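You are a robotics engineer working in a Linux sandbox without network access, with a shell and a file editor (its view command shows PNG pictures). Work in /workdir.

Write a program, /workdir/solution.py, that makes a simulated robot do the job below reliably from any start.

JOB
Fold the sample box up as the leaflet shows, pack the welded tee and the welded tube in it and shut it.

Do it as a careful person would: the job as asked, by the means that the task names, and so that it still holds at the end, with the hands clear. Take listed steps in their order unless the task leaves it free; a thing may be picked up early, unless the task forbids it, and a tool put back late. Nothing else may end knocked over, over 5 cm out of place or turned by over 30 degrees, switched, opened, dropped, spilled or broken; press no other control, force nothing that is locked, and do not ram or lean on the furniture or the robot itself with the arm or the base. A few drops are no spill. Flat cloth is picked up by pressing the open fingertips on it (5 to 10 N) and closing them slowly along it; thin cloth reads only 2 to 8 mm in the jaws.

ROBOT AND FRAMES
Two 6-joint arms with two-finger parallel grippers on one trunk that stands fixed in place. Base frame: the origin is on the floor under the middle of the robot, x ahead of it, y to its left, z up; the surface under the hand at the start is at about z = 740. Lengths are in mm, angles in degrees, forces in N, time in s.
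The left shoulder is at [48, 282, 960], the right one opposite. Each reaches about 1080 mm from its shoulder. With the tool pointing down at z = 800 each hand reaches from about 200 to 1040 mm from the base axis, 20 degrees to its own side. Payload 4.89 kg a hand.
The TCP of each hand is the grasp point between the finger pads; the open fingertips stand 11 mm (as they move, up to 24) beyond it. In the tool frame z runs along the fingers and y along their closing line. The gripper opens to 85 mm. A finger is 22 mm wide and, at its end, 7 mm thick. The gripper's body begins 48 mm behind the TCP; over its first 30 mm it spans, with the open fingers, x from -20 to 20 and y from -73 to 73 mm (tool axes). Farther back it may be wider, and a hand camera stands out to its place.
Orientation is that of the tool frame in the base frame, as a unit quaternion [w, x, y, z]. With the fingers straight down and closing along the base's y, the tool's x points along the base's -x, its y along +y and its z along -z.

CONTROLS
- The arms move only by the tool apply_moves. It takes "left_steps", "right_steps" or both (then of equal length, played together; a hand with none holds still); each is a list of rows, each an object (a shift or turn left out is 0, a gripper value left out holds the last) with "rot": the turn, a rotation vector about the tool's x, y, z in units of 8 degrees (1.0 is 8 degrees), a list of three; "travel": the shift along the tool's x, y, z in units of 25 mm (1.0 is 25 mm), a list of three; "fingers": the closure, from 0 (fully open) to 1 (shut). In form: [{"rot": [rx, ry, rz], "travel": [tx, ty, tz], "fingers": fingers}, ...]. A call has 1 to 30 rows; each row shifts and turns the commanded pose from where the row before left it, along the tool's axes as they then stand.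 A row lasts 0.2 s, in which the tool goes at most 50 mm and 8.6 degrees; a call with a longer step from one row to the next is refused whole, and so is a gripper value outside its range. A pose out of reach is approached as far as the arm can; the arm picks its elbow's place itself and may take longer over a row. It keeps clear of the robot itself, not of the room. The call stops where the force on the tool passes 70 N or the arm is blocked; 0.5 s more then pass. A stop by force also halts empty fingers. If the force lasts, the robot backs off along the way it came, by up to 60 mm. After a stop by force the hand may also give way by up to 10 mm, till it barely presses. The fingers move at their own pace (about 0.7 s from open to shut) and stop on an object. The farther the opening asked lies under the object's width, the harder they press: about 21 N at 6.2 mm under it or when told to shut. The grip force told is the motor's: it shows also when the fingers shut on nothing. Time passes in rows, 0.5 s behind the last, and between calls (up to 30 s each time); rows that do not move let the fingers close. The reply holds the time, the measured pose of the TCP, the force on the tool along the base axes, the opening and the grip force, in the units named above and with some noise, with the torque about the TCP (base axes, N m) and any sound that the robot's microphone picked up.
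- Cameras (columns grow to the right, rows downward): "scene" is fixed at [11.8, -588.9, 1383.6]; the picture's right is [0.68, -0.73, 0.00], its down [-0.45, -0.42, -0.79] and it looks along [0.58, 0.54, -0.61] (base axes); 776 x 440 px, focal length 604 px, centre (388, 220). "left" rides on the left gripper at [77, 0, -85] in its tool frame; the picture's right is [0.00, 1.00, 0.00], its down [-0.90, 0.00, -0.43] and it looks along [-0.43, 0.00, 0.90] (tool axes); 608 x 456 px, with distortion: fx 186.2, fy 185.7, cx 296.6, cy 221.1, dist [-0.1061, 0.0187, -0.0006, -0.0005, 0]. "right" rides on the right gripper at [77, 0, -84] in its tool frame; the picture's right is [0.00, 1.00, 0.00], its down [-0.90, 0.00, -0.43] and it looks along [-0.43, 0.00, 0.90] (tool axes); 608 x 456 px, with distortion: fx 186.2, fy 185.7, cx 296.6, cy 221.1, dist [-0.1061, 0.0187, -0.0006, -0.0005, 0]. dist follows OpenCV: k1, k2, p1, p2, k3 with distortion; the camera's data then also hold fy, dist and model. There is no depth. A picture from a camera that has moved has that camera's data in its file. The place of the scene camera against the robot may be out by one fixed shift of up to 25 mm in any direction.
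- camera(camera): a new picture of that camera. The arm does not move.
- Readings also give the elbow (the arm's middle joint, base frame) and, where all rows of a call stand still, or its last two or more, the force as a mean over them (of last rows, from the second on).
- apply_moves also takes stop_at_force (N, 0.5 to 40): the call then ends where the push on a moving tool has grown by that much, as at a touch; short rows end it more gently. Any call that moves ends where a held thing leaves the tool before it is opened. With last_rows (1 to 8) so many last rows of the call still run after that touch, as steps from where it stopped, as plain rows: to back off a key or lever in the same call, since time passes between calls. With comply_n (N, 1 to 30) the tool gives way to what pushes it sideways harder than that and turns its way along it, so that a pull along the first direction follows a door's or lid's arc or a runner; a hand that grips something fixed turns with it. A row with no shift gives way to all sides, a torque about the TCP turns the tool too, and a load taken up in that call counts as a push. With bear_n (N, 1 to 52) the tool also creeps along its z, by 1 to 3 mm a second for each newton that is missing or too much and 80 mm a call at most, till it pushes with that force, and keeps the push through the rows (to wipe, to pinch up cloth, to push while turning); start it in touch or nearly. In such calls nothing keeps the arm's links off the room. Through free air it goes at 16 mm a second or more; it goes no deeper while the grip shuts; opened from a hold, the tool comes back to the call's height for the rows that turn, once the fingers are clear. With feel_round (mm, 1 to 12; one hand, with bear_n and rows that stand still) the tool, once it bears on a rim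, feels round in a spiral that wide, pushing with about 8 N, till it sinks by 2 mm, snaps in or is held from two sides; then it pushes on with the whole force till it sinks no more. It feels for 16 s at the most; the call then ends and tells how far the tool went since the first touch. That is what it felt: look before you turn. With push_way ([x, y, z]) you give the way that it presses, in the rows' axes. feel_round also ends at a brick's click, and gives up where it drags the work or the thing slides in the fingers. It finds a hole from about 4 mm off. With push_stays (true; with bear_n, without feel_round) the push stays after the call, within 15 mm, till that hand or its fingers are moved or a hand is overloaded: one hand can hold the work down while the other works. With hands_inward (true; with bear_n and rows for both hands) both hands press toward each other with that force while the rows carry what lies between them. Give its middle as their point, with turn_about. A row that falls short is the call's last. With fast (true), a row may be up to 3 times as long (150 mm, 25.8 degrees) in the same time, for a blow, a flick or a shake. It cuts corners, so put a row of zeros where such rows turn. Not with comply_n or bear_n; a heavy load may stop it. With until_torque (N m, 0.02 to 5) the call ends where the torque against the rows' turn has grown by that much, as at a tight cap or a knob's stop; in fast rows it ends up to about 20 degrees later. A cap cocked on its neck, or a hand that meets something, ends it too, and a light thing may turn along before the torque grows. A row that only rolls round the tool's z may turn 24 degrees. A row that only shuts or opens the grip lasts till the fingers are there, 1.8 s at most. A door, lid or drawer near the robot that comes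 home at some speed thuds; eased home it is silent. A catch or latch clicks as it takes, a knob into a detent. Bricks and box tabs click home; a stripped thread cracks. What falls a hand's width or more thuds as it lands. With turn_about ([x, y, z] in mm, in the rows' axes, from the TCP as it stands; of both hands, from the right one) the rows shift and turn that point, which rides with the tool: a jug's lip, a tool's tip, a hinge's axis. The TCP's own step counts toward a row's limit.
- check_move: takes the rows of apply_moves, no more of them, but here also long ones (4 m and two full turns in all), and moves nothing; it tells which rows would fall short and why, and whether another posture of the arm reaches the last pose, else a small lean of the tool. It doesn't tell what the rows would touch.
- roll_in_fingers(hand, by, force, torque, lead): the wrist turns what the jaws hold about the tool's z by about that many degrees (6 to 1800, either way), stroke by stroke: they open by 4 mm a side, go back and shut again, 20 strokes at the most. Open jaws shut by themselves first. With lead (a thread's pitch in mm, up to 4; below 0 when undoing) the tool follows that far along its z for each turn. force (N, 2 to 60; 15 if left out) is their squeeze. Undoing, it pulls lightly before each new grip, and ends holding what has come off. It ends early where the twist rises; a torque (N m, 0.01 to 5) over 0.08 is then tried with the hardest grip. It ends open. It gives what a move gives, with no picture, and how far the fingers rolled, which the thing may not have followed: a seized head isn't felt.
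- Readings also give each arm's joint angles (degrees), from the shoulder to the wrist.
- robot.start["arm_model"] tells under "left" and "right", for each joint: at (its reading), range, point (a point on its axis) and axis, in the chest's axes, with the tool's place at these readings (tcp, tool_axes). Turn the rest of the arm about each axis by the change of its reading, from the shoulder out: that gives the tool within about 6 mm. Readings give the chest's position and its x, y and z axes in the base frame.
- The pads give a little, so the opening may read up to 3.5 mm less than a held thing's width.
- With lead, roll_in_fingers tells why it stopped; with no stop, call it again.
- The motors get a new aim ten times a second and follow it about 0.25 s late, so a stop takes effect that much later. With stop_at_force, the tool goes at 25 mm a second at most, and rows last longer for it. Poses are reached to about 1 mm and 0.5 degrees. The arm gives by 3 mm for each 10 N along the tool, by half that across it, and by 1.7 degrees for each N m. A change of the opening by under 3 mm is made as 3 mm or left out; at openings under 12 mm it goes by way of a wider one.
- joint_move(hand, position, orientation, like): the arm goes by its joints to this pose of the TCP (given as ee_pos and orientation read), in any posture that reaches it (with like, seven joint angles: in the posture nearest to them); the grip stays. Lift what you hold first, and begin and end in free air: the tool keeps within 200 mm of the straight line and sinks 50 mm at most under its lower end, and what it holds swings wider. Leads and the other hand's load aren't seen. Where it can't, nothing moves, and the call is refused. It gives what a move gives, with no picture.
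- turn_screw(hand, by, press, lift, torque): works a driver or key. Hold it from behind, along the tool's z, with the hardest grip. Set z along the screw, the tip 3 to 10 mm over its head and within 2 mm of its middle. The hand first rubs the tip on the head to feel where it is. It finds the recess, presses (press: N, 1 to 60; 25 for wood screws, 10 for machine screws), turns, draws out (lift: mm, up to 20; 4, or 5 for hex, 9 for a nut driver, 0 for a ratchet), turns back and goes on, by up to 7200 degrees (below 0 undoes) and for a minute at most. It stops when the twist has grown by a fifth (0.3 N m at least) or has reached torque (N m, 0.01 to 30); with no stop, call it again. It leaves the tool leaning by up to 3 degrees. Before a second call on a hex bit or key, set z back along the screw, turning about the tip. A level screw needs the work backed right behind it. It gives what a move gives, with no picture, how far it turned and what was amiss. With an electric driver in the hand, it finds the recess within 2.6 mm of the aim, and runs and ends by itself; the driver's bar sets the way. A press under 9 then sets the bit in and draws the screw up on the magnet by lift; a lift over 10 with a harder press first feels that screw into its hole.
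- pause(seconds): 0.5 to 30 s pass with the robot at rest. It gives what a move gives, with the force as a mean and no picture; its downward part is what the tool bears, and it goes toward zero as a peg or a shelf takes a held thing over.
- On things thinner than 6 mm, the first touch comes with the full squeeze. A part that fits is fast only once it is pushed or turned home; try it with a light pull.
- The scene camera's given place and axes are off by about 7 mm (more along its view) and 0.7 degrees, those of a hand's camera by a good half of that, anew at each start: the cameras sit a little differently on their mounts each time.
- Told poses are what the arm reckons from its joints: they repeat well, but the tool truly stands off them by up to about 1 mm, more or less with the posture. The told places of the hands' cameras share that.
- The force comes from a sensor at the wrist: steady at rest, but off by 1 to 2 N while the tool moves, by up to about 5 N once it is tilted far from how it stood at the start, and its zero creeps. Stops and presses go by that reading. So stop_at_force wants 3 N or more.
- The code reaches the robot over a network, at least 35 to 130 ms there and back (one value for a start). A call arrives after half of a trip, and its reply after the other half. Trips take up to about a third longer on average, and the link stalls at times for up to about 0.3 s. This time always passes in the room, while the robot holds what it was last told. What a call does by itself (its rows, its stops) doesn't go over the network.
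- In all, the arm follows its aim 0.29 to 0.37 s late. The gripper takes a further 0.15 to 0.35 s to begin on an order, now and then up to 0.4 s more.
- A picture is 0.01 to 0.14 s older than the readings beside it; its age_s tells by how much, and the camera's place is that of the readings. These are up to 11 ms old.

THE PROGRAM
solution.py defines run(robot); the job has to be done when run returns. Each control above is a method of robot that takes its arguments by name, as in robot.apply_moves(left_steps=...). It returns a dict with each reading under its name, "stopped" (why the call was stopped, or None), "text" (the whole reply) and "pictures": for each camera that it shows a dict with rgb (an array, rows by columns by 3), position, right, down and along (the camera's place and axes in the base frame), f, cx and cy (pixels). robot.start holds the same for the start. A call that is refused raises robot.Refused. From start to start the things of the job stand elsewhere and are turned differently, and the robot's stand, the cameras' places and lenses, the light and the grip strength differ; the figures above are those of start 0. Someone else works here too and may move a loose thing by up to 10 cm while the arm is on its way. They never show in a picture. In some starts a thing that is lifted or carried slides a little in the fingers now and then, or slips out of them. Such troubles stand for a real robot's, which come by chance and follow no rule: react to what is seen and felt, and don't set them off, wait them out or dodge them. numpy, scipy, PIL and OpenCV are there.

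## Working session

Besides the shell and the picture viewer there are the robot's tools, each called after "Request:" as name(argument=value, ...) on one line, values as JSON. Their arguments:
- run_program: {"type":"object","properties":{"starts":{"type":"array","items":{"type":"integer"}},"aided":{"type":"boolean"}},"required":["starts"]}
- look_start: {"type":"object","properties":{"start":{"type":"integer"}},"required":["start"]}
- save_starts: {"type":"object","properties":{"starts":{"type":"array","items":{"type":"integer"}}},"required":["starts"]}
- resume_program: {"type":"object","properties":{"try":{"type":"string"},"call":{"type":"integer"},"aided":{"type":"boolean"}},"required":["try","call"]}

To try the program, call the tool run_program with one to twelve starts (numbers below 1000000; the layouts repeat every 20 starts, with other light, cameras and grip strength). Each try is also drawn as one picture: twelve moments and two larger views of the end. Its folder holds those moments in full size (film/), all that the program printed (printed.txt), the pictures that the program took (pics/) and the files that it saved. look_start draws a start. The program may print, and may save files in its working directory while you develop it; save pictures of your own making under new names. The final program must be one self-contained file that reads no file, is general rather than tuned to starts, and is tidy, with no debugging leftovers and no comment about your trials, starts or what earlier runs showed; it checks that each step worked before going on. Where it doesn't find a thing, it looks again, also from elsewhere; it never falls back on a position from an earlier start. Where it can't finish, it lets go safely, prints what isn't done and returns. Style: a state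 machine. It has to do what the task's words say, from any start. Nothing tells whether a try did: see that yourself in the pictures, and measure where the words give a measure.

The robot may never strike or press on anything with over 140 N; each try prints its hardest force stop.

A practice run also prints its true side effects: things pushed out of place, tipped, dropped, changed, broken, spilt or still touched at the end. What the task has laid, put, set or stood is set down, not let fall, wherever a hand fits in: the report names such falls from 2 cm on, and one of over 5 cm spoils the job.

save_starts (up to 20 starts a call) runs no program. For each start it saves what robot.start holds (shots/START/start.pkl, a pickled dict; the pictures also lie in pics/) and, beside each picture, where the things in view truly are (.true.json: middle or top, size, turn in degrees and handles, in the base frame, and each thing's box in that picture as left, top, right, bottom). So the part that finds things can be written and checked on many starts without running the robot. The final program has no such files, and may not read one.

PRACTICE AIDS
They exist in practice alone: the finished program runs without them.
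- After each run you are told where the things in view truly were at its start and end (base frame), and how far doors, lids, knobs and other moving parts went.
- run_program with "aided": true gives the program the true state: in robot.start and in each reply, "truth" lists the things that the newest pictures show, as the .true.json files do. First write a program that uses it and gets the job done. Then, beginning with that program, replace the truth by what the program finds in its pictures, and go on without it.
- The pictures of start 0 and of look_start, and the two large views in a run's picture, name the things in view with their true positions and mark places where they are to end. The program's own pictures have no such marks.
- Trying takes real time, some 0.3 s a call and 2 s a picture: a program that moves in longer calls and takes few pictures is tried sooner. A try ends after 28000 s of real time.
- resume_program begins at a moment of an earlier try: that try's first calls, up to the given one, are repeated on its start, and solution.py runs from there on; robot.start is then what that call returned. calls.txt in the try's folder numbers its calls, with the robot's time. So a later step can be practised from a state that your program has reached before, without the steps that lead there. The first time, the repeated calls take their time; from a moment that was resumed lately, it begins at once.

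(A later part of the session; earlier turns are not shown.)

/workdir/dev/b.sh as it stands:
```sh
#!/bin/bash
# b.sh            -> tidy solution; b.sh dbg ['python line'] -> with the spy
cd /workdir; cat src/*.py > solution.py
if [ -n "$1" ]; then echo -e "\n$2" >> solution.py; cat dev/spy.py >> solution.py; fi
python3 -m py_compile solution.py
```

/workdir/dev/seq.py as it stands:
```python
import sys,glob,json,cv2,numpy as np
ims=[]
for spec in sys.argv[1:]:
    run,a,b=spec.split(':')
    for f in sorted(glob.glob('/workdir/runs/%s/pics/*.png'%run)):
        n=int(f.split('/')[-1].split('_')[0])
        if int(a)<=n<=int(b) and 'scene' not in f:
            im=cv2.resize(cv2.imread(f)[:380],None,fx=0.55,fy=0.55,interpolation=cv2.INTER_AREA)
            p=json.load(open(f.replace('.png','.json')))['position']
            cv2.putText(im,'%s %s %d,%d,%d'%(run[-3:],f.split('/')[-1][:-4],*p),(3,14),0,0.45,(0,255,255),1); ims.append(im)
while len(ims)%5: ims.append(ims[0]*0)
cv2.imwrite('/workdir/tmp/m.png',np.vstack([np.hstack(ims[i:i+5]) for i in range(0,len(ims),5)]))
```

View /workdir/tmp/m1.png

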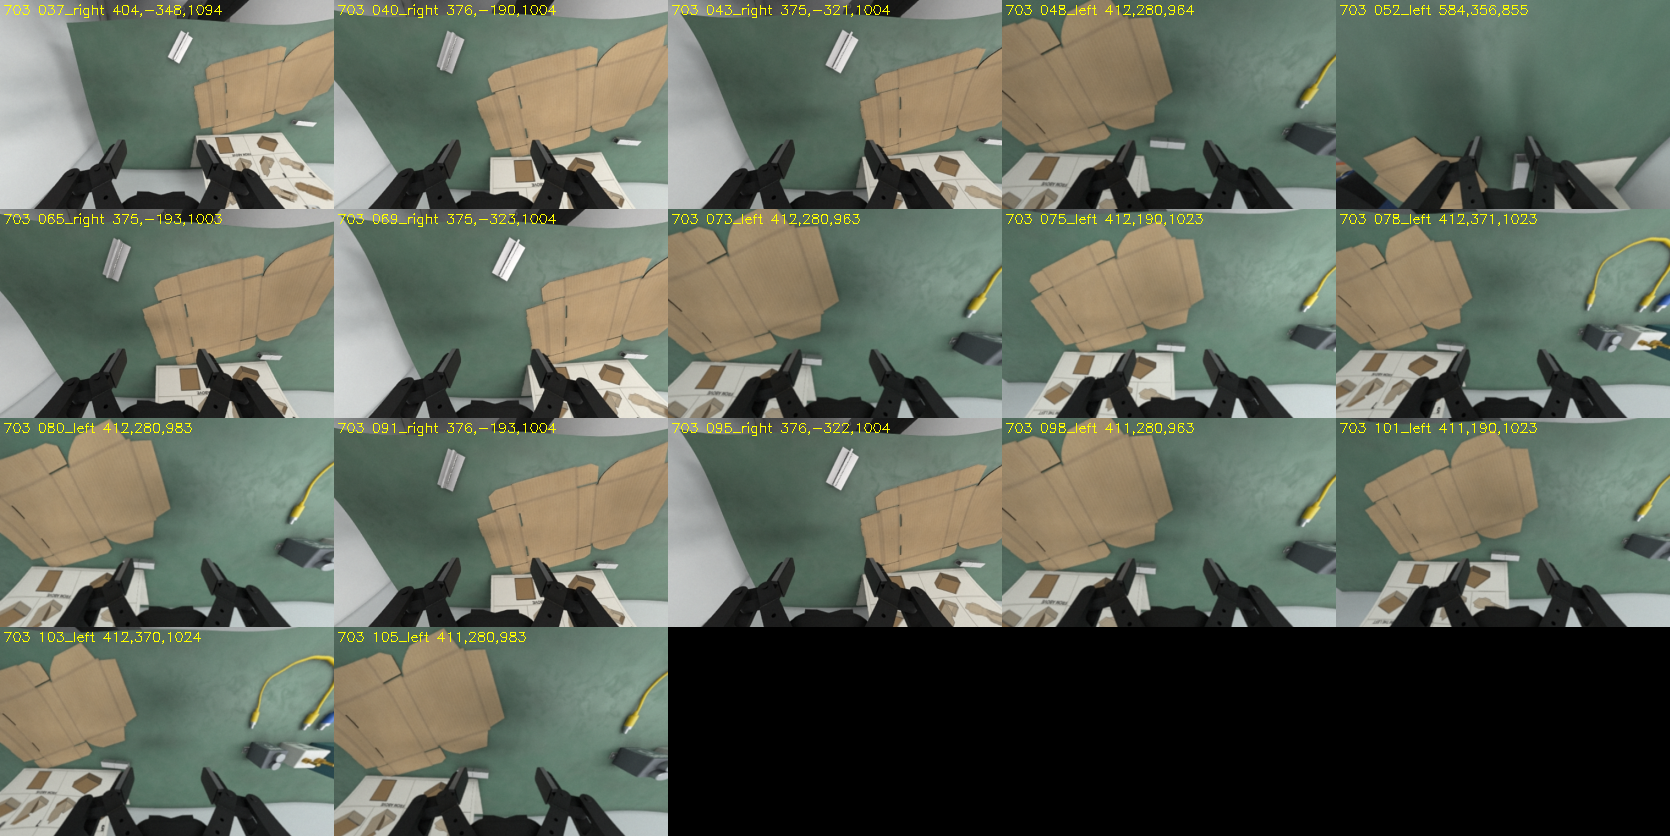

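View /workdir/tmp/m.png

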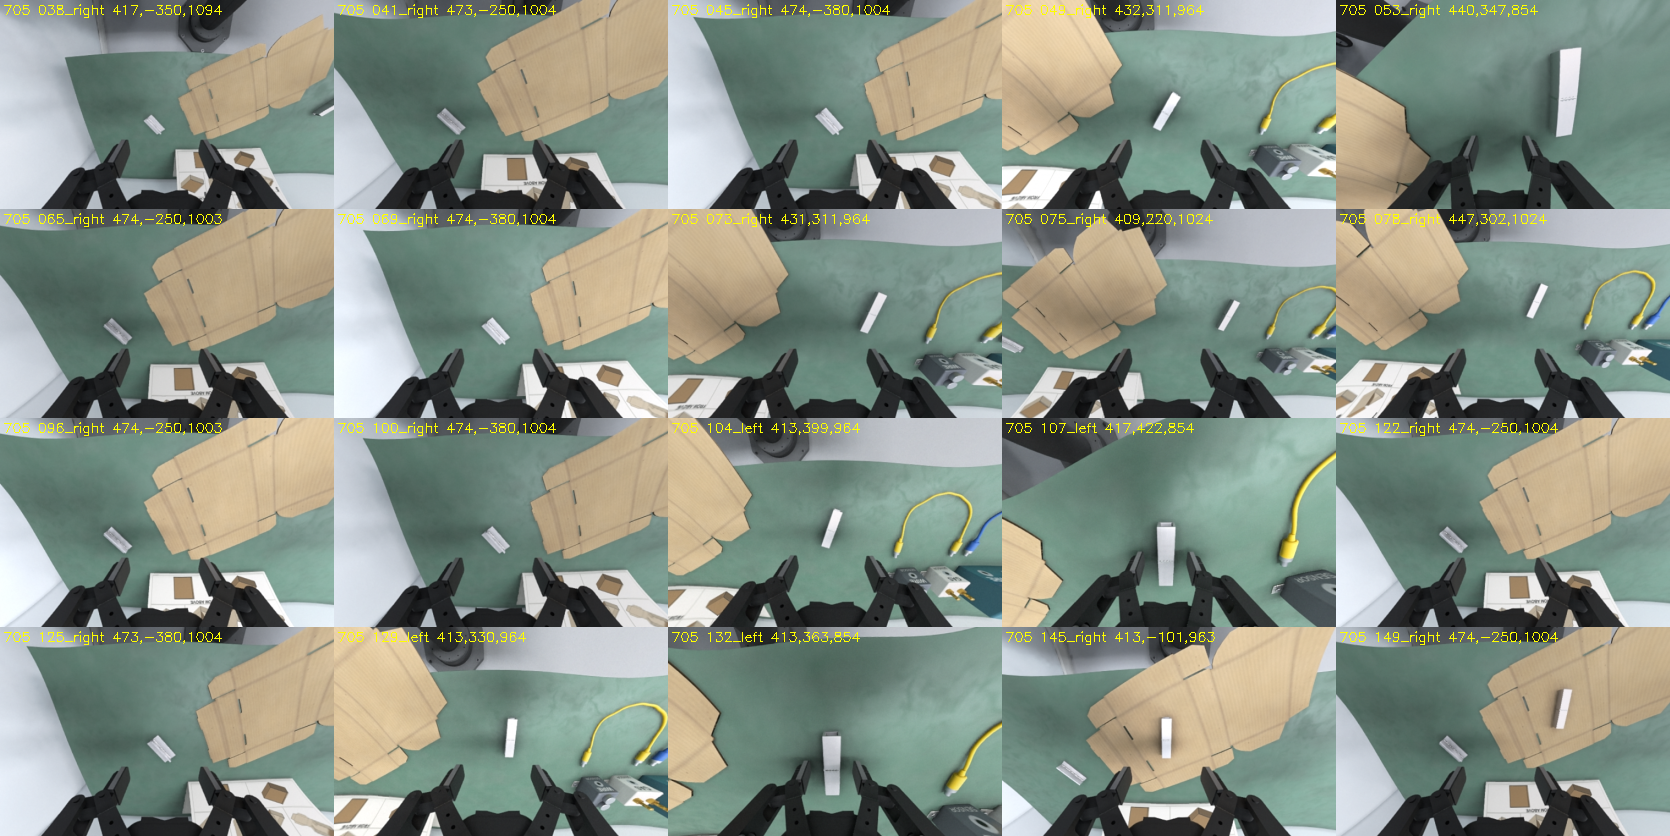

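```bash
cd /workdir; sed -n '/^def hold/,/^def bend_side/p;/^def raise_front/,/^def raise_back/p' src/f_folds.py; ls runs/088_start708/pics | grep png | awk -F_ '$1>290 && $1<420' | tr '\n' ' '; python3 dev/seq.py 088_start708:290:420
```

```text
def hold(hand, box, point, lean, force):
    """Pins the box down with both open fingers, the wrist leaning out of the other hand's way."""
    def pose(height):
        return box.pose(point + UP * height, ray(lean - 90), -np.sign(lean) * Y, 68, 11)

    hand.fly(pose(105), pose(62 if point[2] < 10 else 12), width=68)
    if not hand.touch(pose(-5), step=5) or box.local(hand.tips())[2] > point[2] + 11 * sind(abs(lean)) + 5:
        raise Trouble('the fingers did not come down on the card as expected')
    hand.bear(force, -UP)


def release(hand):
    hand.move(hand.shifted(UP * 20), step=5)
    hand.p = hand.measured()[0]
    hand.fly(hand.shifted(UP * 90))


def press_flat(hand, box, point, force, camera=-X, width=0):
    def pose(z):
        return tool_pose(box.at(point + UP * z), hand.downward(box.at(point)), box.way(camera), width)

    hand.fly(pose(110), pose(65 if box.state['side-'] or box.state['side+'] else 15), width=width)
    if not hand.touch(pose(-3), step=5) or box.local(hand.tips())[2] > 8:
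        raise Trouble('the fingers did not come down on the card as expected')
    hand.bear(force, -UP)


def slide(hand, box, shift, y=0):
    """Slides the box over the table under two fingers, set abreast so that the drag does not fold them."""
    way = shift @ box.axes()
    press_flat(hand, box, y * Y, 15, -way * np.sign(way @ [1, 0.3, 0]), 70)
    hand.bear(15, -UP, hand.shifted(shift), step=6)
    box.state['x'] += shift[0]
    box.state['y'] += shift[1]
    release(hand)


def swing(pivot, hand, box, angle):
    """Turns the box about one hand's shut fingers, the other hand leading the flat lid round."""
    press_flat(pivot, box, -40 * Y, 6)
    press_flat(hand, box, 260 * Y, 25)
    centre = box.at(-40 * Y)
    turns = [rotation(UP * angle * t) for t in np.linspace(0, 1, 7)[1:]]
    hand.bear(25, -UP, *[(centre + R @ (hand.p - centre), R @ hand.R) for R in turns], step=6)
    box.state['yaw'] += angle
    release(hand)
    release(pivot)


def scoop(hand, box, edge, outward, radius, height, camera=-X):
    """Lifts a flat panel: the back of the shut fingers presses on its edge and draws it up by friction."""
    def pose(gap, z):
        return box.pose(edge + outward * (gap + 6.5) + UP * z, camera=camera)

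    def arc(z):
        return box.way(outward * np.sqrt(radius ** 2 - z ** 2) + UP * z)

    hand.fly(pose(6, 100), pose(6, 8), width=0)
    if not hand.touch(pose(6, -6), step=1.5):
        raise Trouble('there is no table beside the edge')
    ground = box.local(hand.tips())[2]
    if ground > 2:
        raise Trouble('the fingers came down on something beside the edge')
    hand.move(pose(6, ground - 0.3), pose(-1, ground - 0.3), step=3)
    inward = -box.way(outward)
    hand.bear(17, inward)
    heights = height * np.linspace(0, 1, 20 + height // 10)[1:] ** 1.6
    hand.bear(17, inward, *[hand.shifted(arc(z) - arc(0)) for z in heights])
    hand.pause(3)
    hand.move(hand.shifted(-inward * 30), step=5)
    hand.p = hand.measured()[0]
    hand.fly(hand.shifted(UP * 80))


def bend_side(hand, box, s, top=165):
def raise_front(hand, box):
    """Takes the lifted inner wall by its faces and stands the front wall up with it."""
    def pose(a, width=0):
        inner = 50 + a * 40 / 90
        point = [0, -81.5, 1.5] + 49.1 * ray(180 - a) + 6.7 * ray(180 - (a + inner) / 2) + (22 - a / 22) * ray(180 - inner)
        return box.jaws(point, 90 - inner, width)

    start = box.state['front'] if box.state['front'] > 10 else 0
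    p, R = pose(start, 40)
    hand.fly((p + box.way([0, -35, 80]), R), (p + box.way([0, -35, 0]), R), width=40)
    hand.slip_in((p, R))
    hand.move(pose(start), width=0, rest=5)
    if not 1.2 < hand.opening() < 6:
        raise Trouble('the inner wall is not between the fingers')
    hand.move(*[pose(a) for a in np.linspace(start, 90, 19)[1:]], step=5)
    hand.pause(5)
    hand.move(pose(90, 25), width=25, rest=3)
    hand.move(pose(50, 25))
    hand.fly(hand.drawn_back(50))


def crease_front(hand, box):
    """Pushes the inner wall over, close to its root, so that of the two creases there the front wall's takes the bend."""
    def pose(a):
        point = [0, -81.5, 50.6] + 6.7 * ray(90 - 0.75 * a) + 12 * ray(90 - a) + (1.5 + 6.5 * abs(sind(a - 70))) * ray(180 - a)
        return box.jaws(point, 20)

    p, R = pose(0)
    hand.fly(hand.shifted(box.way([0, -30, 0])), (p + box.way([0, -75, 0]), R), width=0)
    hand.move((p, R))
    hand.move(*[pose(a) for a in range(10, 111, 10)], box.jaws(np.array([0, -61, 44]), 20), step=2)
    hand.pause(10)
    hand.move(*[pose(a) for a in range(110, 29, -10)], step=4)
    hand.move(hand.shifted(box.way([0, -75, 0])))


def roll_front(hand, box):
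    """With one finger behind the front wall, the other rolls the inner wall down over the ears."""
    def pose(y, z, lean, width):
        return box.jaws(np.array([0, y, z]), lean, width, -width / 2)

    hand.fly(pose(-165, 42, 45, 34), width=34)
    hand.move(pose(-83.5, 42, 45, 34), step=5)
    hand.move(*[pose(-83.5, z, lean, 34) for z, lean in ((42, 30), (40, 15), (34, 0), (24, 0))], pose(-83.5, 24, 0, 26), step=3)
    hand.grip(26)
    hand.move(pose(-83.5, 9, 0, 26), pose(-83.5, 9, 0, 20), step=3)
    hand.grip(0)
    hand.move(pose(-83.5, 9, 0, 12), step=1, rest=4)
    hand.move(pose(-83.5, 12, 0, 10), step=1, rest=4)
    thickness = hand.opening()
    hand.grip(30)
    hand.fly(hand.shifted(UP * 90))
    if not 6.5 < thickness < 11.5:
        raise Trouble(f'the rolled front wall is {thickness:.0f} mm thick')


def seat_front(hand, box):
    """Presses on the wall's top, in the middle and if need be over each tab, till both tabs click into their slots."""
    for x in (0, 50, -50):
        hand.fly(box.pose([x, -76, 100]), box.pose([x, -76, 57]), width=0)
        hand.bear(20, -UP)
        hand.pause(10)
        hand.move(box.pose([x, -76, 70]), step=4)
        hand.fly(box.pose([x, -76, 110]))
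        if hand.clicks >= 2:
            return
    raise Trouble('the tabs did not both click into their slots')


def along_lid(back, lid, distance):
    return [0, 81.5, 1.5] + 49.2 * ray(back) + distance * ray(back + lid)


def along_flap(back, lid, flap, distance):
    return along_lid(back, lid, 153.1) + distance * ray(back + lid + flap)


def flap_pose(box, back, lid, flap, distance=8):
    return box.jaws(along_flap(back, lid, flap, distance), back + lid + flap - 90)


def steer(hand, box, start, end, count, distance=8, step=12):
    """Leads the pinched flap from one set of angles (back wall, lid, flap) to another."""
    hand.move(*[flap_pose(box, *angles, distance) for angles in np.linspace(start, end, count + 1)[1:]], step=step)


def pinch(hand, what):
    if not 1.2 < hand.grip(0) < 6:
        raise Trouble(f'the {what} is not between the fingers')


def take_flap(hand, box, distance):
    """Pinches the flap, which has to be off the table; returns the angles that back wall, lid and flap then have."""
    back, lid, flap = box.lid_angles()
    if back + lid + flap < 45:
        _, y, z = along_flap(back, lid, flap, 40)
        p, R = box.jaws(np.array([0, y + 28, max(z - 22, 7.5)]), -45, 50, 25)
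        hand.fly((p + UP * 85, R), (p, R), width=50)
        hand.slip_in((p - box.way(50 * Y), R))
        back, lid = back + 2, max(lid, 18 - back)
        flap = 45 - back - lid
        hand.move(flap_pose(box, back, lid, flap, distance), step=6)
    else:
        hand.fly(flap_pose(box, back, lid, flap, 85), width=60)
        hand.slip_in(flap_pose(box, back, lid, flap, distance))
    pinch(hand, 'flap')
    return back, lid, flap


def raise_back(hand, box):
300_right.png 312_right.png 343_right.png 345_left.png 350_right.png 376_right.png 382_right.png 386_left.png 398_left.png 417_left.png 418_right.png 419_left.png 
```

View /workdir/tmp/m.png

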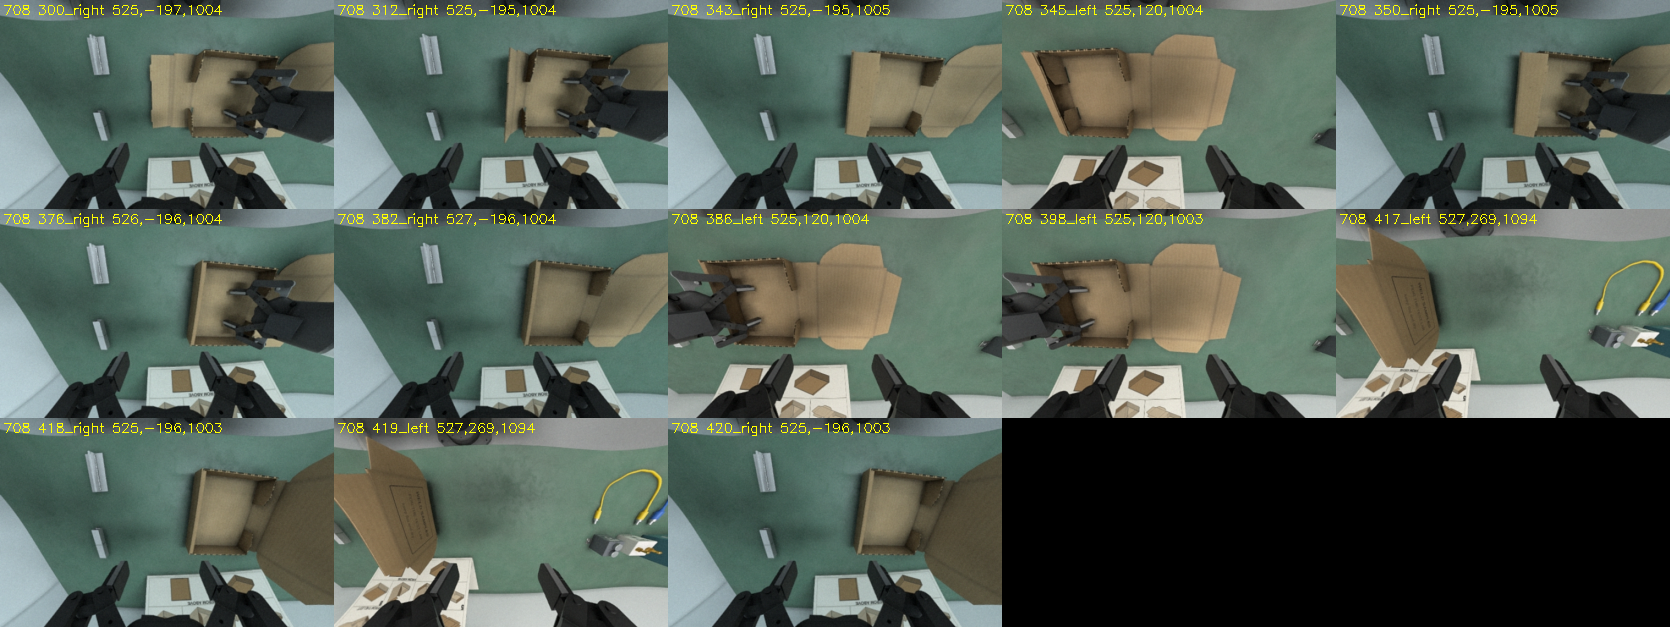

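```bash
cd /workdir; cat dev/peek.py; awk '$1>=255 && $1<=310' runs/088_start708/calls.txt | tr '\n' ';'; echo; cat runs/088_start708/pics/312_right.json | head -c 600
```

```text
import numpy as np
from scipy.spatial.transform import Rotation
def run(robot):
    s = robot.start; T = {}
    for camera in ('left', 'right', 'scene'):
        T.update({t['name'].replace('sample box ', ''): t for t in robot.camera(camera=camera)['truth']})
    b = T['sample box']; Rb = Rotation.from_euler('z', b['yaw'], degrees=True).as_matrix()
    print('box', b['centre'], b['yaw'], {k: t['now'] for k, t in T.items() if 'now' in t and abs(t['now']) > 1})
    for h in ('left', 'right'):
        R = Rotation.from_quat(np.roll(s[h + '_orientation'], -1)).as_matrix(); w = s[h + '_gripper_width']
        tip = np.array(s[h + '_ee_pos']) + R[:, 2] * (np.sqrt(57.15 ** 2 - (w / 2 - 4.9) ** 2) - 32.9)
        print(h, 'tip', ((tip - [*b['centre'][:2], 740]) @ Rb).round(1), 'w', w, 'F', s[h + '_wrist_force'])
255 614.0 s apply_moves;256 616.4 s apply_moves;257 618.5 s apply_moves;258 622.9 s apply_moves;259 627.3 s apply_moves;260 633.0 s pause;261 635.8 s apply_moves;262 638.0 s apply_moves;263 639.3 s apply_moves;264 641.5 s apply_moves;265 641.7 s camera;266 643.9 s apply_moves;267 646.7 s apply_moves;268 653.5 s apply_moves;269 664.2 s pause;270 668.0 s apply_moves;271 670.8 s apply_moves;272 672.6 s apply_moves;273 676.8 s apply_moves;274 680.9 s apply_moves;275 683.1 s apply_moves;276 684.8 s apply_moves;277 686.9 s apply_moves;278 689.1 s apply_moves;279 692.4 s apply_moves;280 694.9 s apply_moves;281 697.2 s apply_moves;282 698.6 s apply_moves;283 699.7 s apply_moves;284 700.8 s pause;285 703.1 s apply_moves;286 705.3 s apply_moves;287 706.4 s apply_moves;288 708.1 s apply_moves;289 709.8 s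 apply_moves;290 711.2 s apply_moves;291 715.9 s apply_moves;292 719.8 s apply_moves;293 722.4 s apply_moves;294 722.6 s camera;295 726.7 s apply_moves;296 726.8 s camera;297 731.5 s apply_moves;298 735.1 s apply_moves;299 737.4 s apply_moves;300 737.6 s camera;301 741.4 s apply_moves;302 744.2 s apply_moves;303 751.1 s apply_moves;304 761.7 s pause;305 765.6 s apply_moves;306 768.4 s apply_moves;307 770.0 s apply_moves;308 774.2 s apply_moves;309 778.3 s apply_moves;310 780.5 s apply_moves;
{"position": [525.8, -195.7, 1004.9], "right": [0.0071, 1.0, -0.0019], "down": [0.9027, -0.0056, 0.4303], "along": [0.4303, -0.0049, -0.9027], "f": 186.2, "cx": 296.6, "cy": 221.1, "fy": 185.7, "dist": [-0.1061, 0.0187, -0.0006, -0.0005, 0], "model": "radial", "age_s": 0.038}
```

```bash
cd /workdir; cp dev/peek.py solution.py
```

```text
(no output)
```

Request:
resume_program(try="088_start708", call=271, aided=true)

```text
start 708: the program ran to its end; ended at 671 s after 3 calls; force stops 0; side effects: lab box is still touched; picture: runs/089_start708/film.png
truly, at the start (base frame, mm): sample box middle [575.0, -95.0, 741.0], turned -12.0 degrees; welded tee middle [609.0, -363.0, 750.0], turned -34.0 degrees; sample box inside top [575.0, -94.0, 743.0], turned -12.0 degrees; welded tube middle [590.0, 335.0, 750.0], turned 25.0 degrees; sample box lid middle [618.0, 108.0, 741.0], turned to 0.0 degrees (shut 90.0, open 0.0); sample box lid flap middle [638.0, 202.0, 741.0], turned to 0.0 degrees (shut 90.0, open 0.0); sample box right lid wing middle [722.0, 89.0, 741.0], turned to 0.0 degrees (shut 90.0, open 0.0); sample box left lid wing middle [515.0, 132.0, 741.0], turned to 0.0 degrees (shut 90.0, open 0.0); sample box back wall middle [597.0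, 9.0, 741.0], turned to -0.0 degrees (shut 90.0, open 0.0); sample box right back ear middle [710.0, -16.0, 741.0], turned to 0.0 degrees (shut 90.0, open 0.0); sample box left back ear middle [483.0, 32.0, 741.0], turned to 0.0 degrees (shut 90.0, open 0.0); leaflet middle [872.0, -38.0, 873.0], turned -88.0 degrees; sample box inner wall middle [542.0, -253.0, 741.0], turned to 0.0 degrees (shut 90.0, open 0.0); sample box wall top middle [547.0, -227.0, 741.0], turned to -0.0 degrees (shut 90.0, open 0.0); sample box front wall middle [553.0, -199.0, 741.0], turned to -0.0 degrees (shut 90.0, open 0.0); sample box left front ear middle [439.0, -176.0, 741.0], turned to -0.0 degrees (shut 90.0, open 0.0)
truly, at the end (base frame, mm): sample box middle [574.0, -47.0, 741.0], turned -1.0 degrees; welded tee middle [477.0, -350.0, 750.0], turned 0.0 degrees; sample box inside top [574.0, -45.0, 743.0], turned -1.0 degrees; welded tube middle [655.0, -378.0, 750.0], turned 0.0 degrees; sample box inner wall middle [571.0, -150.0, 810.0], turned to 5.7 degrees (shut 90.0, open 0.0); sample box wall top middle [571.0, -158.0, 784.0], turned to 49.5 degrees (shut 90.0, open 0.0); sample box back wall middle [576.0, 60.0, 741.0], turned to 0.3 degrees (shut 90.0, open 0.0); sample box left back ear middle [512.0, 36.0, 766.0], turned to 83.3 degrees (shut 90.0, open 0.0); sample box right back ear middle [640.0, 33.0, 766.0], turned to 83.8 degrees (shut 90.0, open 0.0); sample box left side middle [482.0, -44.0, 766.0], turned to 90.2 degrees (shut 90.0, open 0.0); sample box right side middle [665.0, -49.0, 766.0], turned to 90.0 degrees (shut 90.0, open 0.0); sample box front wall middle [571.0, -143.0, 761.0], turned to 52.1 degrees (shut 90.0, open 0.0); sample box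 left front ear middle [510.0, -125.0, 766.0], turned to 87.5 degrees (shut 90.0, open 0.0); sample box right front ear middle [634.0, -128.0, 766.0], turned to 87.4 degrees (shut 90.0, open 0.0); sample box lid middle [579.0, 160.0, 742.0], turned to -0.3 degrees (shut 90.0, open 0.0); sample box left lid wing middle [473.0, 166.0, 742.0], turned to 0.2 degrees (shut 90.0, open 0.0)
truly, parts that move: sample box lid turns from 90 (shut) to 0 (open) degrees: 0 at the start, -0.3 to 0 on the way, -0.3 at the end; sample box lid flap turns from 90 (shut) to 0 (open) degrees: 0 at the start, 0 to 0.2 on the way, 0.1 at the end; sample box right lid wing turns from 90 (shut) to 0 (open) degrees: 0 at the start, 0 to 0.2 on the way, 0.1 at the end; sample box left lid wing turns from 90 (shut) to 0 (open) degrees: 0 at the start, 0 to 0.3 on the way, 0.2 at the end; sample box back wall turns from 90 (shut) to 0 (open) degrees: -0 at the start, -0 to 0.3 on the way, 0.3 at the end; sample box right back ear turns from 90 (shut) to 0 (open) degrees: 0 at the start, -65.9 to 157.6 on the way, 83.8 at the end; sample box left back ear turns from 90 (shut) to 0 (open) degrees: 0 at the start, -68.3 to 157.1 on the way, 83.3 at the end; sample box inner wall turns from 90 (shut) to 0 (open) degrees: 0 at the start, -4.1 to 27.8 on the way, 5.7 at the end
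box [574.0, -47.0, 741.0] -1.0 {'inner wall': 5.7, 'wall top': 49.5, 'left back ear': 83.3, 'right back ear': 83.8, 'left side': 90.2, 'right side': 90.0, 'front wall': 52.1, 'left front ear': 87.5, 'right front ear': 87.4}
left tip [-0.6 16.4  8.2] w 73.5 F [-4.2, 1.8, 39.9]
right tip [  -1.5 -151.8   70. ] w 0.0 F [-0.5, -0.3, 0.5]
```

Request:
resume_program(try="088_start708", call=275, aided=true)

```text
start 708: the program ran to its end; ended at 684 s after 3 calls; force stops 0; side effects: lab box is still touched; lab box front is still touched; lab box inner is still touched; picture: runs/090_start708/film.png
truly, at the start (base frame, mm): sample box middle [575.0, -95.0, 741.0], turned -12.0 degrees; welded tee middle [609.0, -363.0, 750.0], turned -34.0 degrees; sample box inside top [575.0, -94.0, 743.0], turned -12.0 degrees; welded tube middle [590.0, 335.0, 750.0], turned 25.0 degrees; sample box lid middle [618.0, 108.0, 741.0], turned to 0.0 degrees (shut 90.0, open 0.0); sample box lid flap middle [638.0, 202.0, 741.0], turned to 0.0 degrees (shut 90.0, open 0.0); sample box right lid wing middle [722.0, 89.0, 741.0], turned to 0.0 degrees (shut 90.0, open 0.0); sample box left lid wing middle [515.0, 132.0, 741.0], turned to 0.0 degrees (shut 90.0, open 0.0); sample box back wall middle [597.0, 9.0, 741.0], turned to -0.0 degrees (shut 90.0, open 0.0); sample box right back ear middle [710.0, -16.0, 741.0], turned to 0.0 degrees (shut 90.0, open 0.0); sample box left back ear middle [483.0, 32.0, 741.0], turned to 0.0 degrees (shut 90.0, open 0.0); leaflet middle [872.0, -38.0, 873.0], turned -88.0 degrees; sample box inner wall middle [542.0, -253.0, 741.0], turned to 0.0 degrees (shut 90.0, open 0.0); sample box wall top middle [547.0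, -227.0, 741.0], turned to -0.0 degrees (shut 90.0, open 0.0); sample box front wall middle [553.0, -199.0, 741.0], turned to -0.0 degrees (shut 90.0, open 0.0); sample box left front ear middle [439.0, -176.0, 741.0], turned to -0.0 degrees (shut 90.0, open 0.0)
truly, at the end (base frame, mm): sample box middle [574.0, -47.0, 741.0], turned -1.0 degrees; welded tee middle [477.0, -350.0, 750.0], turned 0.0 degrees; sample box inside top [574.0, -45.0, 743.0], turned -1.0 degrees; welded tube middle [655.0, -378.0, 750.0], turned 0.0 degrees; sample box wall top middle [572.0, -124.0, 790.0], turned to 98.0 degrees (shut 90.0, open 0.0); sample box inner wall middle [572.0, -106.0, 771.0], turned to 42.5 degrees (shut 90.0, open 0.0); sample box front wall middle [572.0, -128.0, 766.0], turned to 90.4 degrees (shut 90.0, open 0.0); sample box back wall middle [577.0, 59.0, 741.0], turned to 0.3 degrees (shut 90.0, open 0.0); sample box left back ear middle [512.0, 36.0, 766.0], turned to 83.3 degrees (shut 90.0, open 0.0); sample box right back ear middle [640.0, 33.0, 766.0], turned to 83.8 degrees (shut 90.0, open 0.0); sample box left side middle [483.0, -44.0, 766.0], turned to 90.2 degrees (shut 90.0, open 0.0); sample box right side middle [665.0, -49.0, 766.0], turned to 90.1 degrees (shut 90.0, open 0.0); sample box lid middle [579.0, 160.0, 742.0], turned to -0.3 degrees (shut 90.0, open 0.0); sample box left lid wing middle [473.0, 166.0, 742.0], turned to 0.2 degrees (shut 90.0, open 0.0); sample box right lid wing middle [685.0, 161.0, 742.0], turned to 0.1 degrees (shut 90.0, open 0.0); sample box lid flap middle [582.0, 257.0, 742.0], turned to 0.1 degrees (shut 90.0, open 0.0)
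truly, parts that move: sample box lid turns from 90 (shut) to 0 (open) degrees: 0 at the start, -0.3 to 0 on the way, -0.3 at the end; sample box lid flap turns from 90 (shut) to 0 (open) degrees: 0 at the start, 0 to 0.1 on the way, 0.1 at the end; sample box right lid wing turns from 90 (shut) to 0 (open) degrees: 0 at the start, 0 to 0.1 on the way, 0.1 at the end; sample box left lid wing turns from 90 (shut) to 0 (open) degrees: 0 at the start, 0 to 0.2 on the way, 0.2 at the end; sample box back wall turns from 90 (shut) to 0 (open) degrees: -0 at the start, -0 to 0.3 on the way, 0.3 at the end; sample box right back ear turns from 90 (shut) to 0 (open) degrees: 0 at the start, 0 to 83.8 on the way, 83.8 at the end; sample box left back ear turns from 90 (shut) to 0 (open) degrees: 0 at the start, 0 to 83.3 on the way, 83.3 at the end; sample box inner wall turns from 90 (shut) to 0 (open) degrees: 0 at the start, 0 to 42.5 on the way, 42.5 at the end
box [574.0, -47.0, 741.0] -1.0 {'wall top': 98.0, 'inner wall': 42.5, 'front wall': 90.4, 'left front ear': 89.9, 'left back ear': 83.3, 'right back ear': 83.8, 'left side': 90.2, 'right side': 90.1}
left tip [-0.6 16.2  8.2] w 73.5 F [-3.8, 1.3, 39.2]
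right tip [ -0.4 -69.7  26.2] w 27.5 F [-0.7, -0.4, 3.6]
```

Request:
resume_program(try="088_start708", call=277, aided=true)

```text
start 708: the program ran to its end; ended at 687 s after 3 calls; force stops 0; side effects: lab box is still touched; lab box front is still touched; lab box inner is still touched; picture: runs/091_start708/film.png
truly, at the start (base frame, mm): sample box middle [575.0, -95.0, 741.0], turned -12.0 degrees; welded tee middle [609.0, -363.0, 750.0], turned -34.0 degrees; sample box inside top [575.0, -94.0, 743.0], turned -12.0 degrees; welded tube middle [590.0, 335.0, 750.0], turned 25.0 degrees; sample box lid middle [618.0, 108.0, 741.0], turned to 0.0 degrees (shut 90.0, open 0.0); sample box lid flap middle [638.0, 202.0, 741.0], turned to 0.0 degrees (shut 90.0, open 0.0); sample box right lid wing middle [722.0, 89.0, 741.0], turned to 0.0 degrees (shut 90.0, open 0.0); sample box left lid wing middle [515.0, 132.0, 741.0], turned to 0.0 degrees (shut 90.0, open 0.0); sample box back wall middle [597.0, 9.0, 741.0], turned to -0.0 degrees (shut 90.0, open 0.0); sample box right back ear middle [710.0, -16.0, 741.0], turned to 0.0 degrees (shut 90.0, open 0.0); sample box left back ear middle [483.0, 32.0, 741.0], turned to 0.0 degrees (shut 90.0, open 0.0); leaflet middle [872.0, -38.0, 873.0], turned -88.0 degrees; sample box inner wall middle [542.0, -253.0, 741.0], turned to 0.0 degrees (shut 90.0, open 0.0); sample box wall top middle [547.0, -227.0, 741.0], turned to -0.0 degrees (shut 90.0, open 0.0); sample box front wall middle [553.0, -199.0, 741.0], turned to -0.0 degrees (shut 90.0, open 0.0); sample box left front ear middle [439.0, -176.0, 741.0], turned to -0.0 degrees (shut 90.0, open 0.0)
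truly, at the end (base frame, mm): sample box middle [574.0, -47.0, 741.0], turned -1.0 degrees; welded tee middle [477.0, -350.0, 750.0], turned 0.0 degrees; sample box inside top [574.0, -45.0, 743.0], turned -1.0 degrees; welded tube middle [655.0, -378.0, 750.0], turned 0.0 degrees; sample box inner wall middle [572.0, -111.0, 768.0], turned to 56.4 degrees (shut 90.0, open 0.0); sample box front wall middle [572.0, -128.0, 766.0], turned to 90.5 degrees (shut 90.0, open 0.0); sample box wall top middle [572.0, -124.0, 790.0], turned to 97.7 degrees (shut 90.0, open 0.0); sample box left front ear middle [510.0, -123.0, 766.0], turned to 90.0 degrees (shut 90.0, open 0.0); sample box back wall middle [577.0, 59.0, 742.0], turned to 0.3 degrees (shut 90.0, open 0.0); sample box left back ear middle [512.0, 36.0, 766.0], turned to 83.3 degrees (shut 90.0, open 0.0); sample box right back ear middle [640.0, 33.0, 766.0], turned to 83.8 degrees (shut 90.0, open 0.0); sample box left side middle [483.0, -44.0, 766.0], turned to 90.2 degrees (shut 90.0, open 0.0); sample box right side middle [665.0, -49.0, 766.0], turned to 90.1 degrees (shut 90.0, open 0.0); sample box lid middle [579.0, 160.0, 742.0], turned to -0.3 degrees (shut 90.0, open 0.0); sample box left lid wing middle [473.0, 166.0, 742.0], turned to 0.2 degrees (shut 90.0, open 0.0); sample box right lid wing middle [685.0, 161.0, 742.0], turned to 0.1 degrees (shut 90.0, open 0.0)
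truly, parts that move: sample box lid turns from 90 (shut) to 0 (open) degrees: 0 at the start, -0.3 to 0 on the way, -0.3 at the end; sample box lid flap turns from 90 (shut) to 0 (open) degrees: 0 at the start, 0 to 0 on the way, 0 at the end; sample box right lid wing turns from 90 (shut) to 0 (open) degrees: 0 at the start, 0 to 0.1 on the way, 0.1 at the end; sample box left lid wing turns from 90 (shut) to 0 (open) degrees: 0 at the start, 0 to 0.2 on the way, 0.2 at the end; sample box back wall turns from 90 (shut) to 0 (open) degrees: -0 at the start, -0 to 0.3 on the way, 0.3 at the end; sample box right back ear turns from 90 (shut) to 0 (open) degrees: 0 at the start, 0 to 83.8 on the way, 83.8 at the end; sample box left back ear turns from 90 (shut) to 0 (open) degrees: 0 at the start, 0 to 83.3 on the way, 83.3 at the end; sample box inner wall turns from 90 (shut) to 0 (open) degrees: 0 at the start, 0 to 59.4 on the way, 56.4 at the end
box [574.0, -47.0, 741.0] -1.0 {'inner wall': 56.4, 'front wall': 90.5, 'wall top': 97.7, 'left front ear': 90.0, 'left back ear': 83.3, 'right back ear': 83.8, 'left side': 90.2, 'right side': 90.1}
left tip [-0.6 16.3  8.2] w 73.5 F [-3.9, 1.9, 39.1]
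right tip [ -0.4 -70.3  12.4] w 26.8 F [0.9, -0.3, 4.3]
```

```bash
cd /workdir; dev/b.sh; md5sum solution.py
```

```text
6ad051c44fc42001b6ecd4e0a8988076  solution.py
```

```bash
cd /workdir; cp dev/peek.py solution.py
```

```text
(no output)
```

Request:
resume_program(try="088_start708", call=278, aided=true)

```text
start 708: the program ran to its end; ended at 690 s after 3 calls; force stops 0; side effects: lab box is still touched; lab box front is still touched; lab box inner is still touched; picture: runs/092_start708/film.png
truly, at the start (base frame, mm): sample box middle [575.0, -95.0, 741.0], turned -12.0 degrees; welded tee middle [609.0, -363.0, 750.0], turned -34.0 degrees; sample box inside top [575.0, -94.0, 743.0], turned -12.0 degrees; welded tube middle [590.0, 335.0, 750.0], turned 25.0 degrees; sample box lid middle [618.0, 108.0, 741.0], turned to 0.0 degrees (shut 90.0, open 0.0); sample box lid flap middle [638.0, 202.0, 741.0], turned to 0.0 degrees (shut 90.0, open 0.0); sample box right lid wing middle [722.0, 89.0, 741.0], turned to 0.0 degrees (shut 90.0, open 0.0); sample box left lid wing middle [515.0, 132.0, 741.0], turned to 0.0 degrees (shut 90.0, open 0.0); sample box back wall middle [597.0, 9.0, 741.0], turned to -0.0 degrees (shut 90.0, open 0.0); sample box right back ear middle [710.0, -16.0, 741.0], turned to 0.0 degrees (shut 90.0, open 0.0); sample box left back ear middle [483.0, 32.0, 741.0], turned to 0.0 degrees (shut 90.0, open 0.0); leaflet middle [872.0, -38.0, 873.0], turned -88.0 degrees; sample box inner wall middle [542.0, -253.0, 741.0], turned to 0.0 degrees (shut 90.0, open 0.0); sample box wall top middle [547.0, -227.0, 741.0], turned to -0.0 degrees (shut 90.0, open 0.0); sample box front wall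 middle [553.0, -199.0, 741.0], turned to -0.0 degrees (shut 90.0, open 0.0); sample box left front ear middle [439.0, -176.0, 741.0], turned to -0.0 degrees (shut 90.0, open 0.0)
truly, at the end (base frame, mm): sample box middle [574.0, -47.0, 741.0], turned -1.0 degrees; welded tee middle [477.0, -350.0, 750.0], turned 0.0 degrees; sample box inside top [574.0, -45.0, 743.0], turned -1.0 degrees; welded tube middle [655.0, -378.0, 750.0], turned 0.0 degrees; sample box inner wall middle [572.0, -113.0, 767.0], turned to 63.6 degrees (shut 90.0, open 0.0); sample box front wall middle [572.0, -129.0, 766.0], turned to 89.1 degrees (shut 90.0, open 0.0); sample box wall top middle [572.0, -125.0, 790.0], turned to 95.5 degrees (shut 90.0, open 0.0); sample box left front ear middle [510.0, -124.0, 766.0], turned to 89.6 degrees (shut 90.0, open 0.0); sample box back wall middle [577.0, 60.0, 741.0], turned to 0.3 degrees (shut 90.0, open 0.0); sample box left back ear middle [512.0, 36.0, 766.0], turned to 83.3 degrees (shut 90.0, open 0.0); sample box right back ear middle [640.0, 33.0, 766.0], turned to 83.8 degrees (shut 90.0, open 0.0); sample box left side middle [483.0, -44.0, 766.0], turned to 90.2 degrees (shut 90.0, open 0.0); sample box right side middle [665.0, -49.0, 766.0], turned to 90.1 degrees (shut 90.0, open 0.0); sample box lid middle [579.0, 161.0, 742.0], turned to -0.3 degrees (shut 90.0, open 0.0); sample box left lid wing middle [473.0, 166.0, 742.0], turned to 0.2 degrees (shut 90.0, open 0.0); sample box right lid wing middle [685.0, 161.0, 742.0], turned to 0.1 degrees (shut 90.0, open 0.0)
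truly, parts that move: sample box lid turns from 90 (shut) to 0 (open) degrees: 0 at the start, -0.3 to 0 on the way, -0.3 at the end; sample box lid flap turns from 90 (shut) to 0 (open) degrees: 0 at the start, 0 to 0 on the way, 0 at the end; sample box right lid wing turns from 90 (shut) to 0 (open) degrees: 0 at the start, 0 to 0.1 on the way, 0.1 at the end; sample box left lid wing turns from 90 (shut) to 0 (open) degrees: 0 at the start, 0 to 0.2 on the way, 0.2 at the end; sample box back wall turns from 90 (shut) to 0 (open) degrees: -0 at the start, -0 to 0.3 on the way, 0.3 at the end; sample box right back ear turns from 90 (shut) to 0 (open) degrees: 0 at the start, 0 to 83.8 on the way, 83.8 at the end; sample box left back ear turns from 90 (shut) to 0 (open) degrees: 0 at the start, 0 to 83.3 on the way, 83.3 at the end; sample box inner wall turns from 90 (shut) to 0 (open) degrees: 0 at the start, 0 to 63.6 on the way, 63.6 at the end
box [574.0, -47.0, 741.0] -1.0 {'inner wall': 63.5, 'front wall': 89.1, 'wall top': 95.6, 'left front ear': 89.6, 'left back ear': 83.3, 'right back ear': 83.8, 'left side': 90.2, 'right side': 90.1}
left tip [-0.6 16.3  8.2] w 73.5 F [-3.7, 1.9, 39.0]
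right tip [ -0.4 -72.1  12.3] w 23.5 F [-1.2, -6.6, 5.2]
```

Request:
resume_program(try="088_start708", call=280, aided=true)

```text
start 708: the program ran to its end; ended at 696 s after 3 calls; force stops 0; side effects: lab box is still touched; lab box front is still touched; lab box inner is still touched; picture: runs/093_start708/film.png
truly, at the start (base frame, mm): sample box middle [575.0, -95.0, 741.0], turned -12.0 degrees; welded tee middle [609.0, -363.0, 750.0], turned -34.0 degrees; sample box inside top [575.0, -94.0, 743.0], turned -12.0 degrees; welded tube middle [590.0, 335.0, 750.0], turned 25.0 degrees; sample box lid middle [618.0, 108.0, 741.0], turned to 0.0 degrees (shut 90.0, open 0.0); sample box lid flap middle [638.0, 202.0, 741.0], turned to 0.0 degrees (shut 90.0, open 0.0); sample box right lid wing middle [722.0, 89.0, 741.0], turned to 0.0 degrees (shut 90.0, open 0.0); sample box left lid wing middle [515.0, 132.0, 741.0], turned to 0.0 degrees (shut 90.0, open 0.0); sample box back wall middle [597.0, 9.0, 741.0], turned to -0.0 degrees (shut 90.0, open 0.0); sample box right back ear middle [710.0, -16.0, 741.0], turned to 0.0 degrees (shut 90.0, open 0.0); sample box left back ear middle [483.0, 32.0, 741.0], turned to 0.0 degrees (shut 90.0, open 0.0); leaflet middle [872.0, -38.0, 873.0], turned -88.0 degrees; sample box inner wall middle [542.0, -253.0, 741.0], turned to 0.0 degrees (shut 90.0, open 0.0); sample box wall top middle [547.0, -227.0, 741.0], turned to -0.0 degrees (shut 90.0, open 0.0); sample box front wall middle [553.0, -199.0, 741.0], turned to -0.0 degrees (shut 90.0, open 0.0); sample box left front ear middle [439.0, -176.0, 741.0], turned to -0.0 degrees (shut 90.0, open 0.0)
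truly, at the end (base frame, mm): sample box middle [574.0, -47.0, 741.0], turned -1.0 degrees; welded tee middle [477.0, -350.0, 750.0], turned 0.0 degrees; sample box inside top [574.0, -45.0, 743.0], turned -1.0 degrees; welded tube middle [655.0, -378.0, 750.0], turned 0.0 degrees; sample box inner wall middle [572.0, -118.0, 769.0], turned to 94.4 degrees (shut 90.0, open 0.0); sample box front wall middle [572.0, -129.0, 766.0], turned to 88.9 degrees (shut 90.0, open 0.0); sample box wall top middle [572.0, -126.0, 791.0], turned to 75.6 degrees (shut 90.0, open 0.0); sample box left front ear middle [510.0, -124.0, 766.0], turned to 89.6 degrees (shut 90.0, open 0.0); sample box back wall middle [577.0, 59.0, 741.0], turned to 0.3 degrees (shut 90.0, open 0.0); sample box left back ear middle [512.0, 36.0, 766.0], turned to 83.3 degrees (shut 90.0, open 0.0); sample box right back ear middle [640.0, 33.0, 766.0], turned to 83.8 degrees (shut 90.0, open 0.0); sample box left side middle [483.0, -44.0, 766.0], turned to 90.2 degrees (shut 90.0, open 0.0); sample box right side middle [665.0, -49.0, 766.0], turned to 90.1 degrees (shut 90.0, open 0.0); sample box lid middle [579.0, 160.0, 742.0], turned to -0.3 degrees (shut 90.0, open 0.0); sample box left lid wing middle [474.0, 166.0, 742.0], turned to 0.2 degrees (shut 90.0, open 0.0); sample box right lid wing middle [685.0, 161.0, 742.0], turned to 0.1 degrees (shut 90.0, open 0.0)
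truly, parts that move: sample box lid turns from 90 (shut) to 0 (open) degrees: 0 at the start, -0.3 to 0 on the way, -0.3 at the end; sample box lid flap turns from 90 (shut) to 0 (open) degrees: 0 at the start, 0 to 0 on the way, 0 at the end; sample box right lid wing turns from 90 (shut) to 0 (open) degrees: 0 at the start, 0 to 0.1 on the way, 0.1 at the end; sample box left lid wing turns from 90 (shut) to 0 (open) degrees: 0 at the start, 0 to 0.2 on the way, 0.2 at the end; sample box back wall turns from 90 (shut) to 0 (open) degrees: -0 at the start, -0 to 0.3 on the way, 0.3 at the end; sample box right back ear turns from 90 (shut) to 0 (open) degrees: 0 at the start, 0 to 83.8 on the way, 83.8 at the end; sample box left back ear turns from 90 (shut) to 0 (open) degrees: 0 at the start, 0 to 83.3 on the way, 83.3 at the end; sample box inner wall turns from 90 (shut) to 0 (open) degrees: 0 at the start, 0 to 94.4 on the way, 94.4 at the end
box [574.0, -47.0, 741.0] -1.0 {'inner wall': 94.2, 'front wall': 88.9, 'wall top': 75.7, 'left front ear': 89.6, 'left back ear': 83.3, 'right back ear': 83.8, 'left side': 90.2, 'right side': 90.1}
left tip [-0.6 16.2  8.2] w 73.5 F [-4.0, 1.4, 39.6]
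right tip [ -0.4 -75.6  12.7] w 16.8 F [2.6, -0.7, 0.0]
```

```bash
cd /workdir; dev/b.sh; md5sum solution.py; grep -h -A8 "roll_front r\|roll_front l" runs/071_start41[0-3]/log.txt | grep roll_front | cut -c1-170 | head -44
```

```text
6ad051c44fc42001b6ecd4e0a8988076  solution.py
grep: runs/071_start41[0-3]/log.txt: No such file or directory
```

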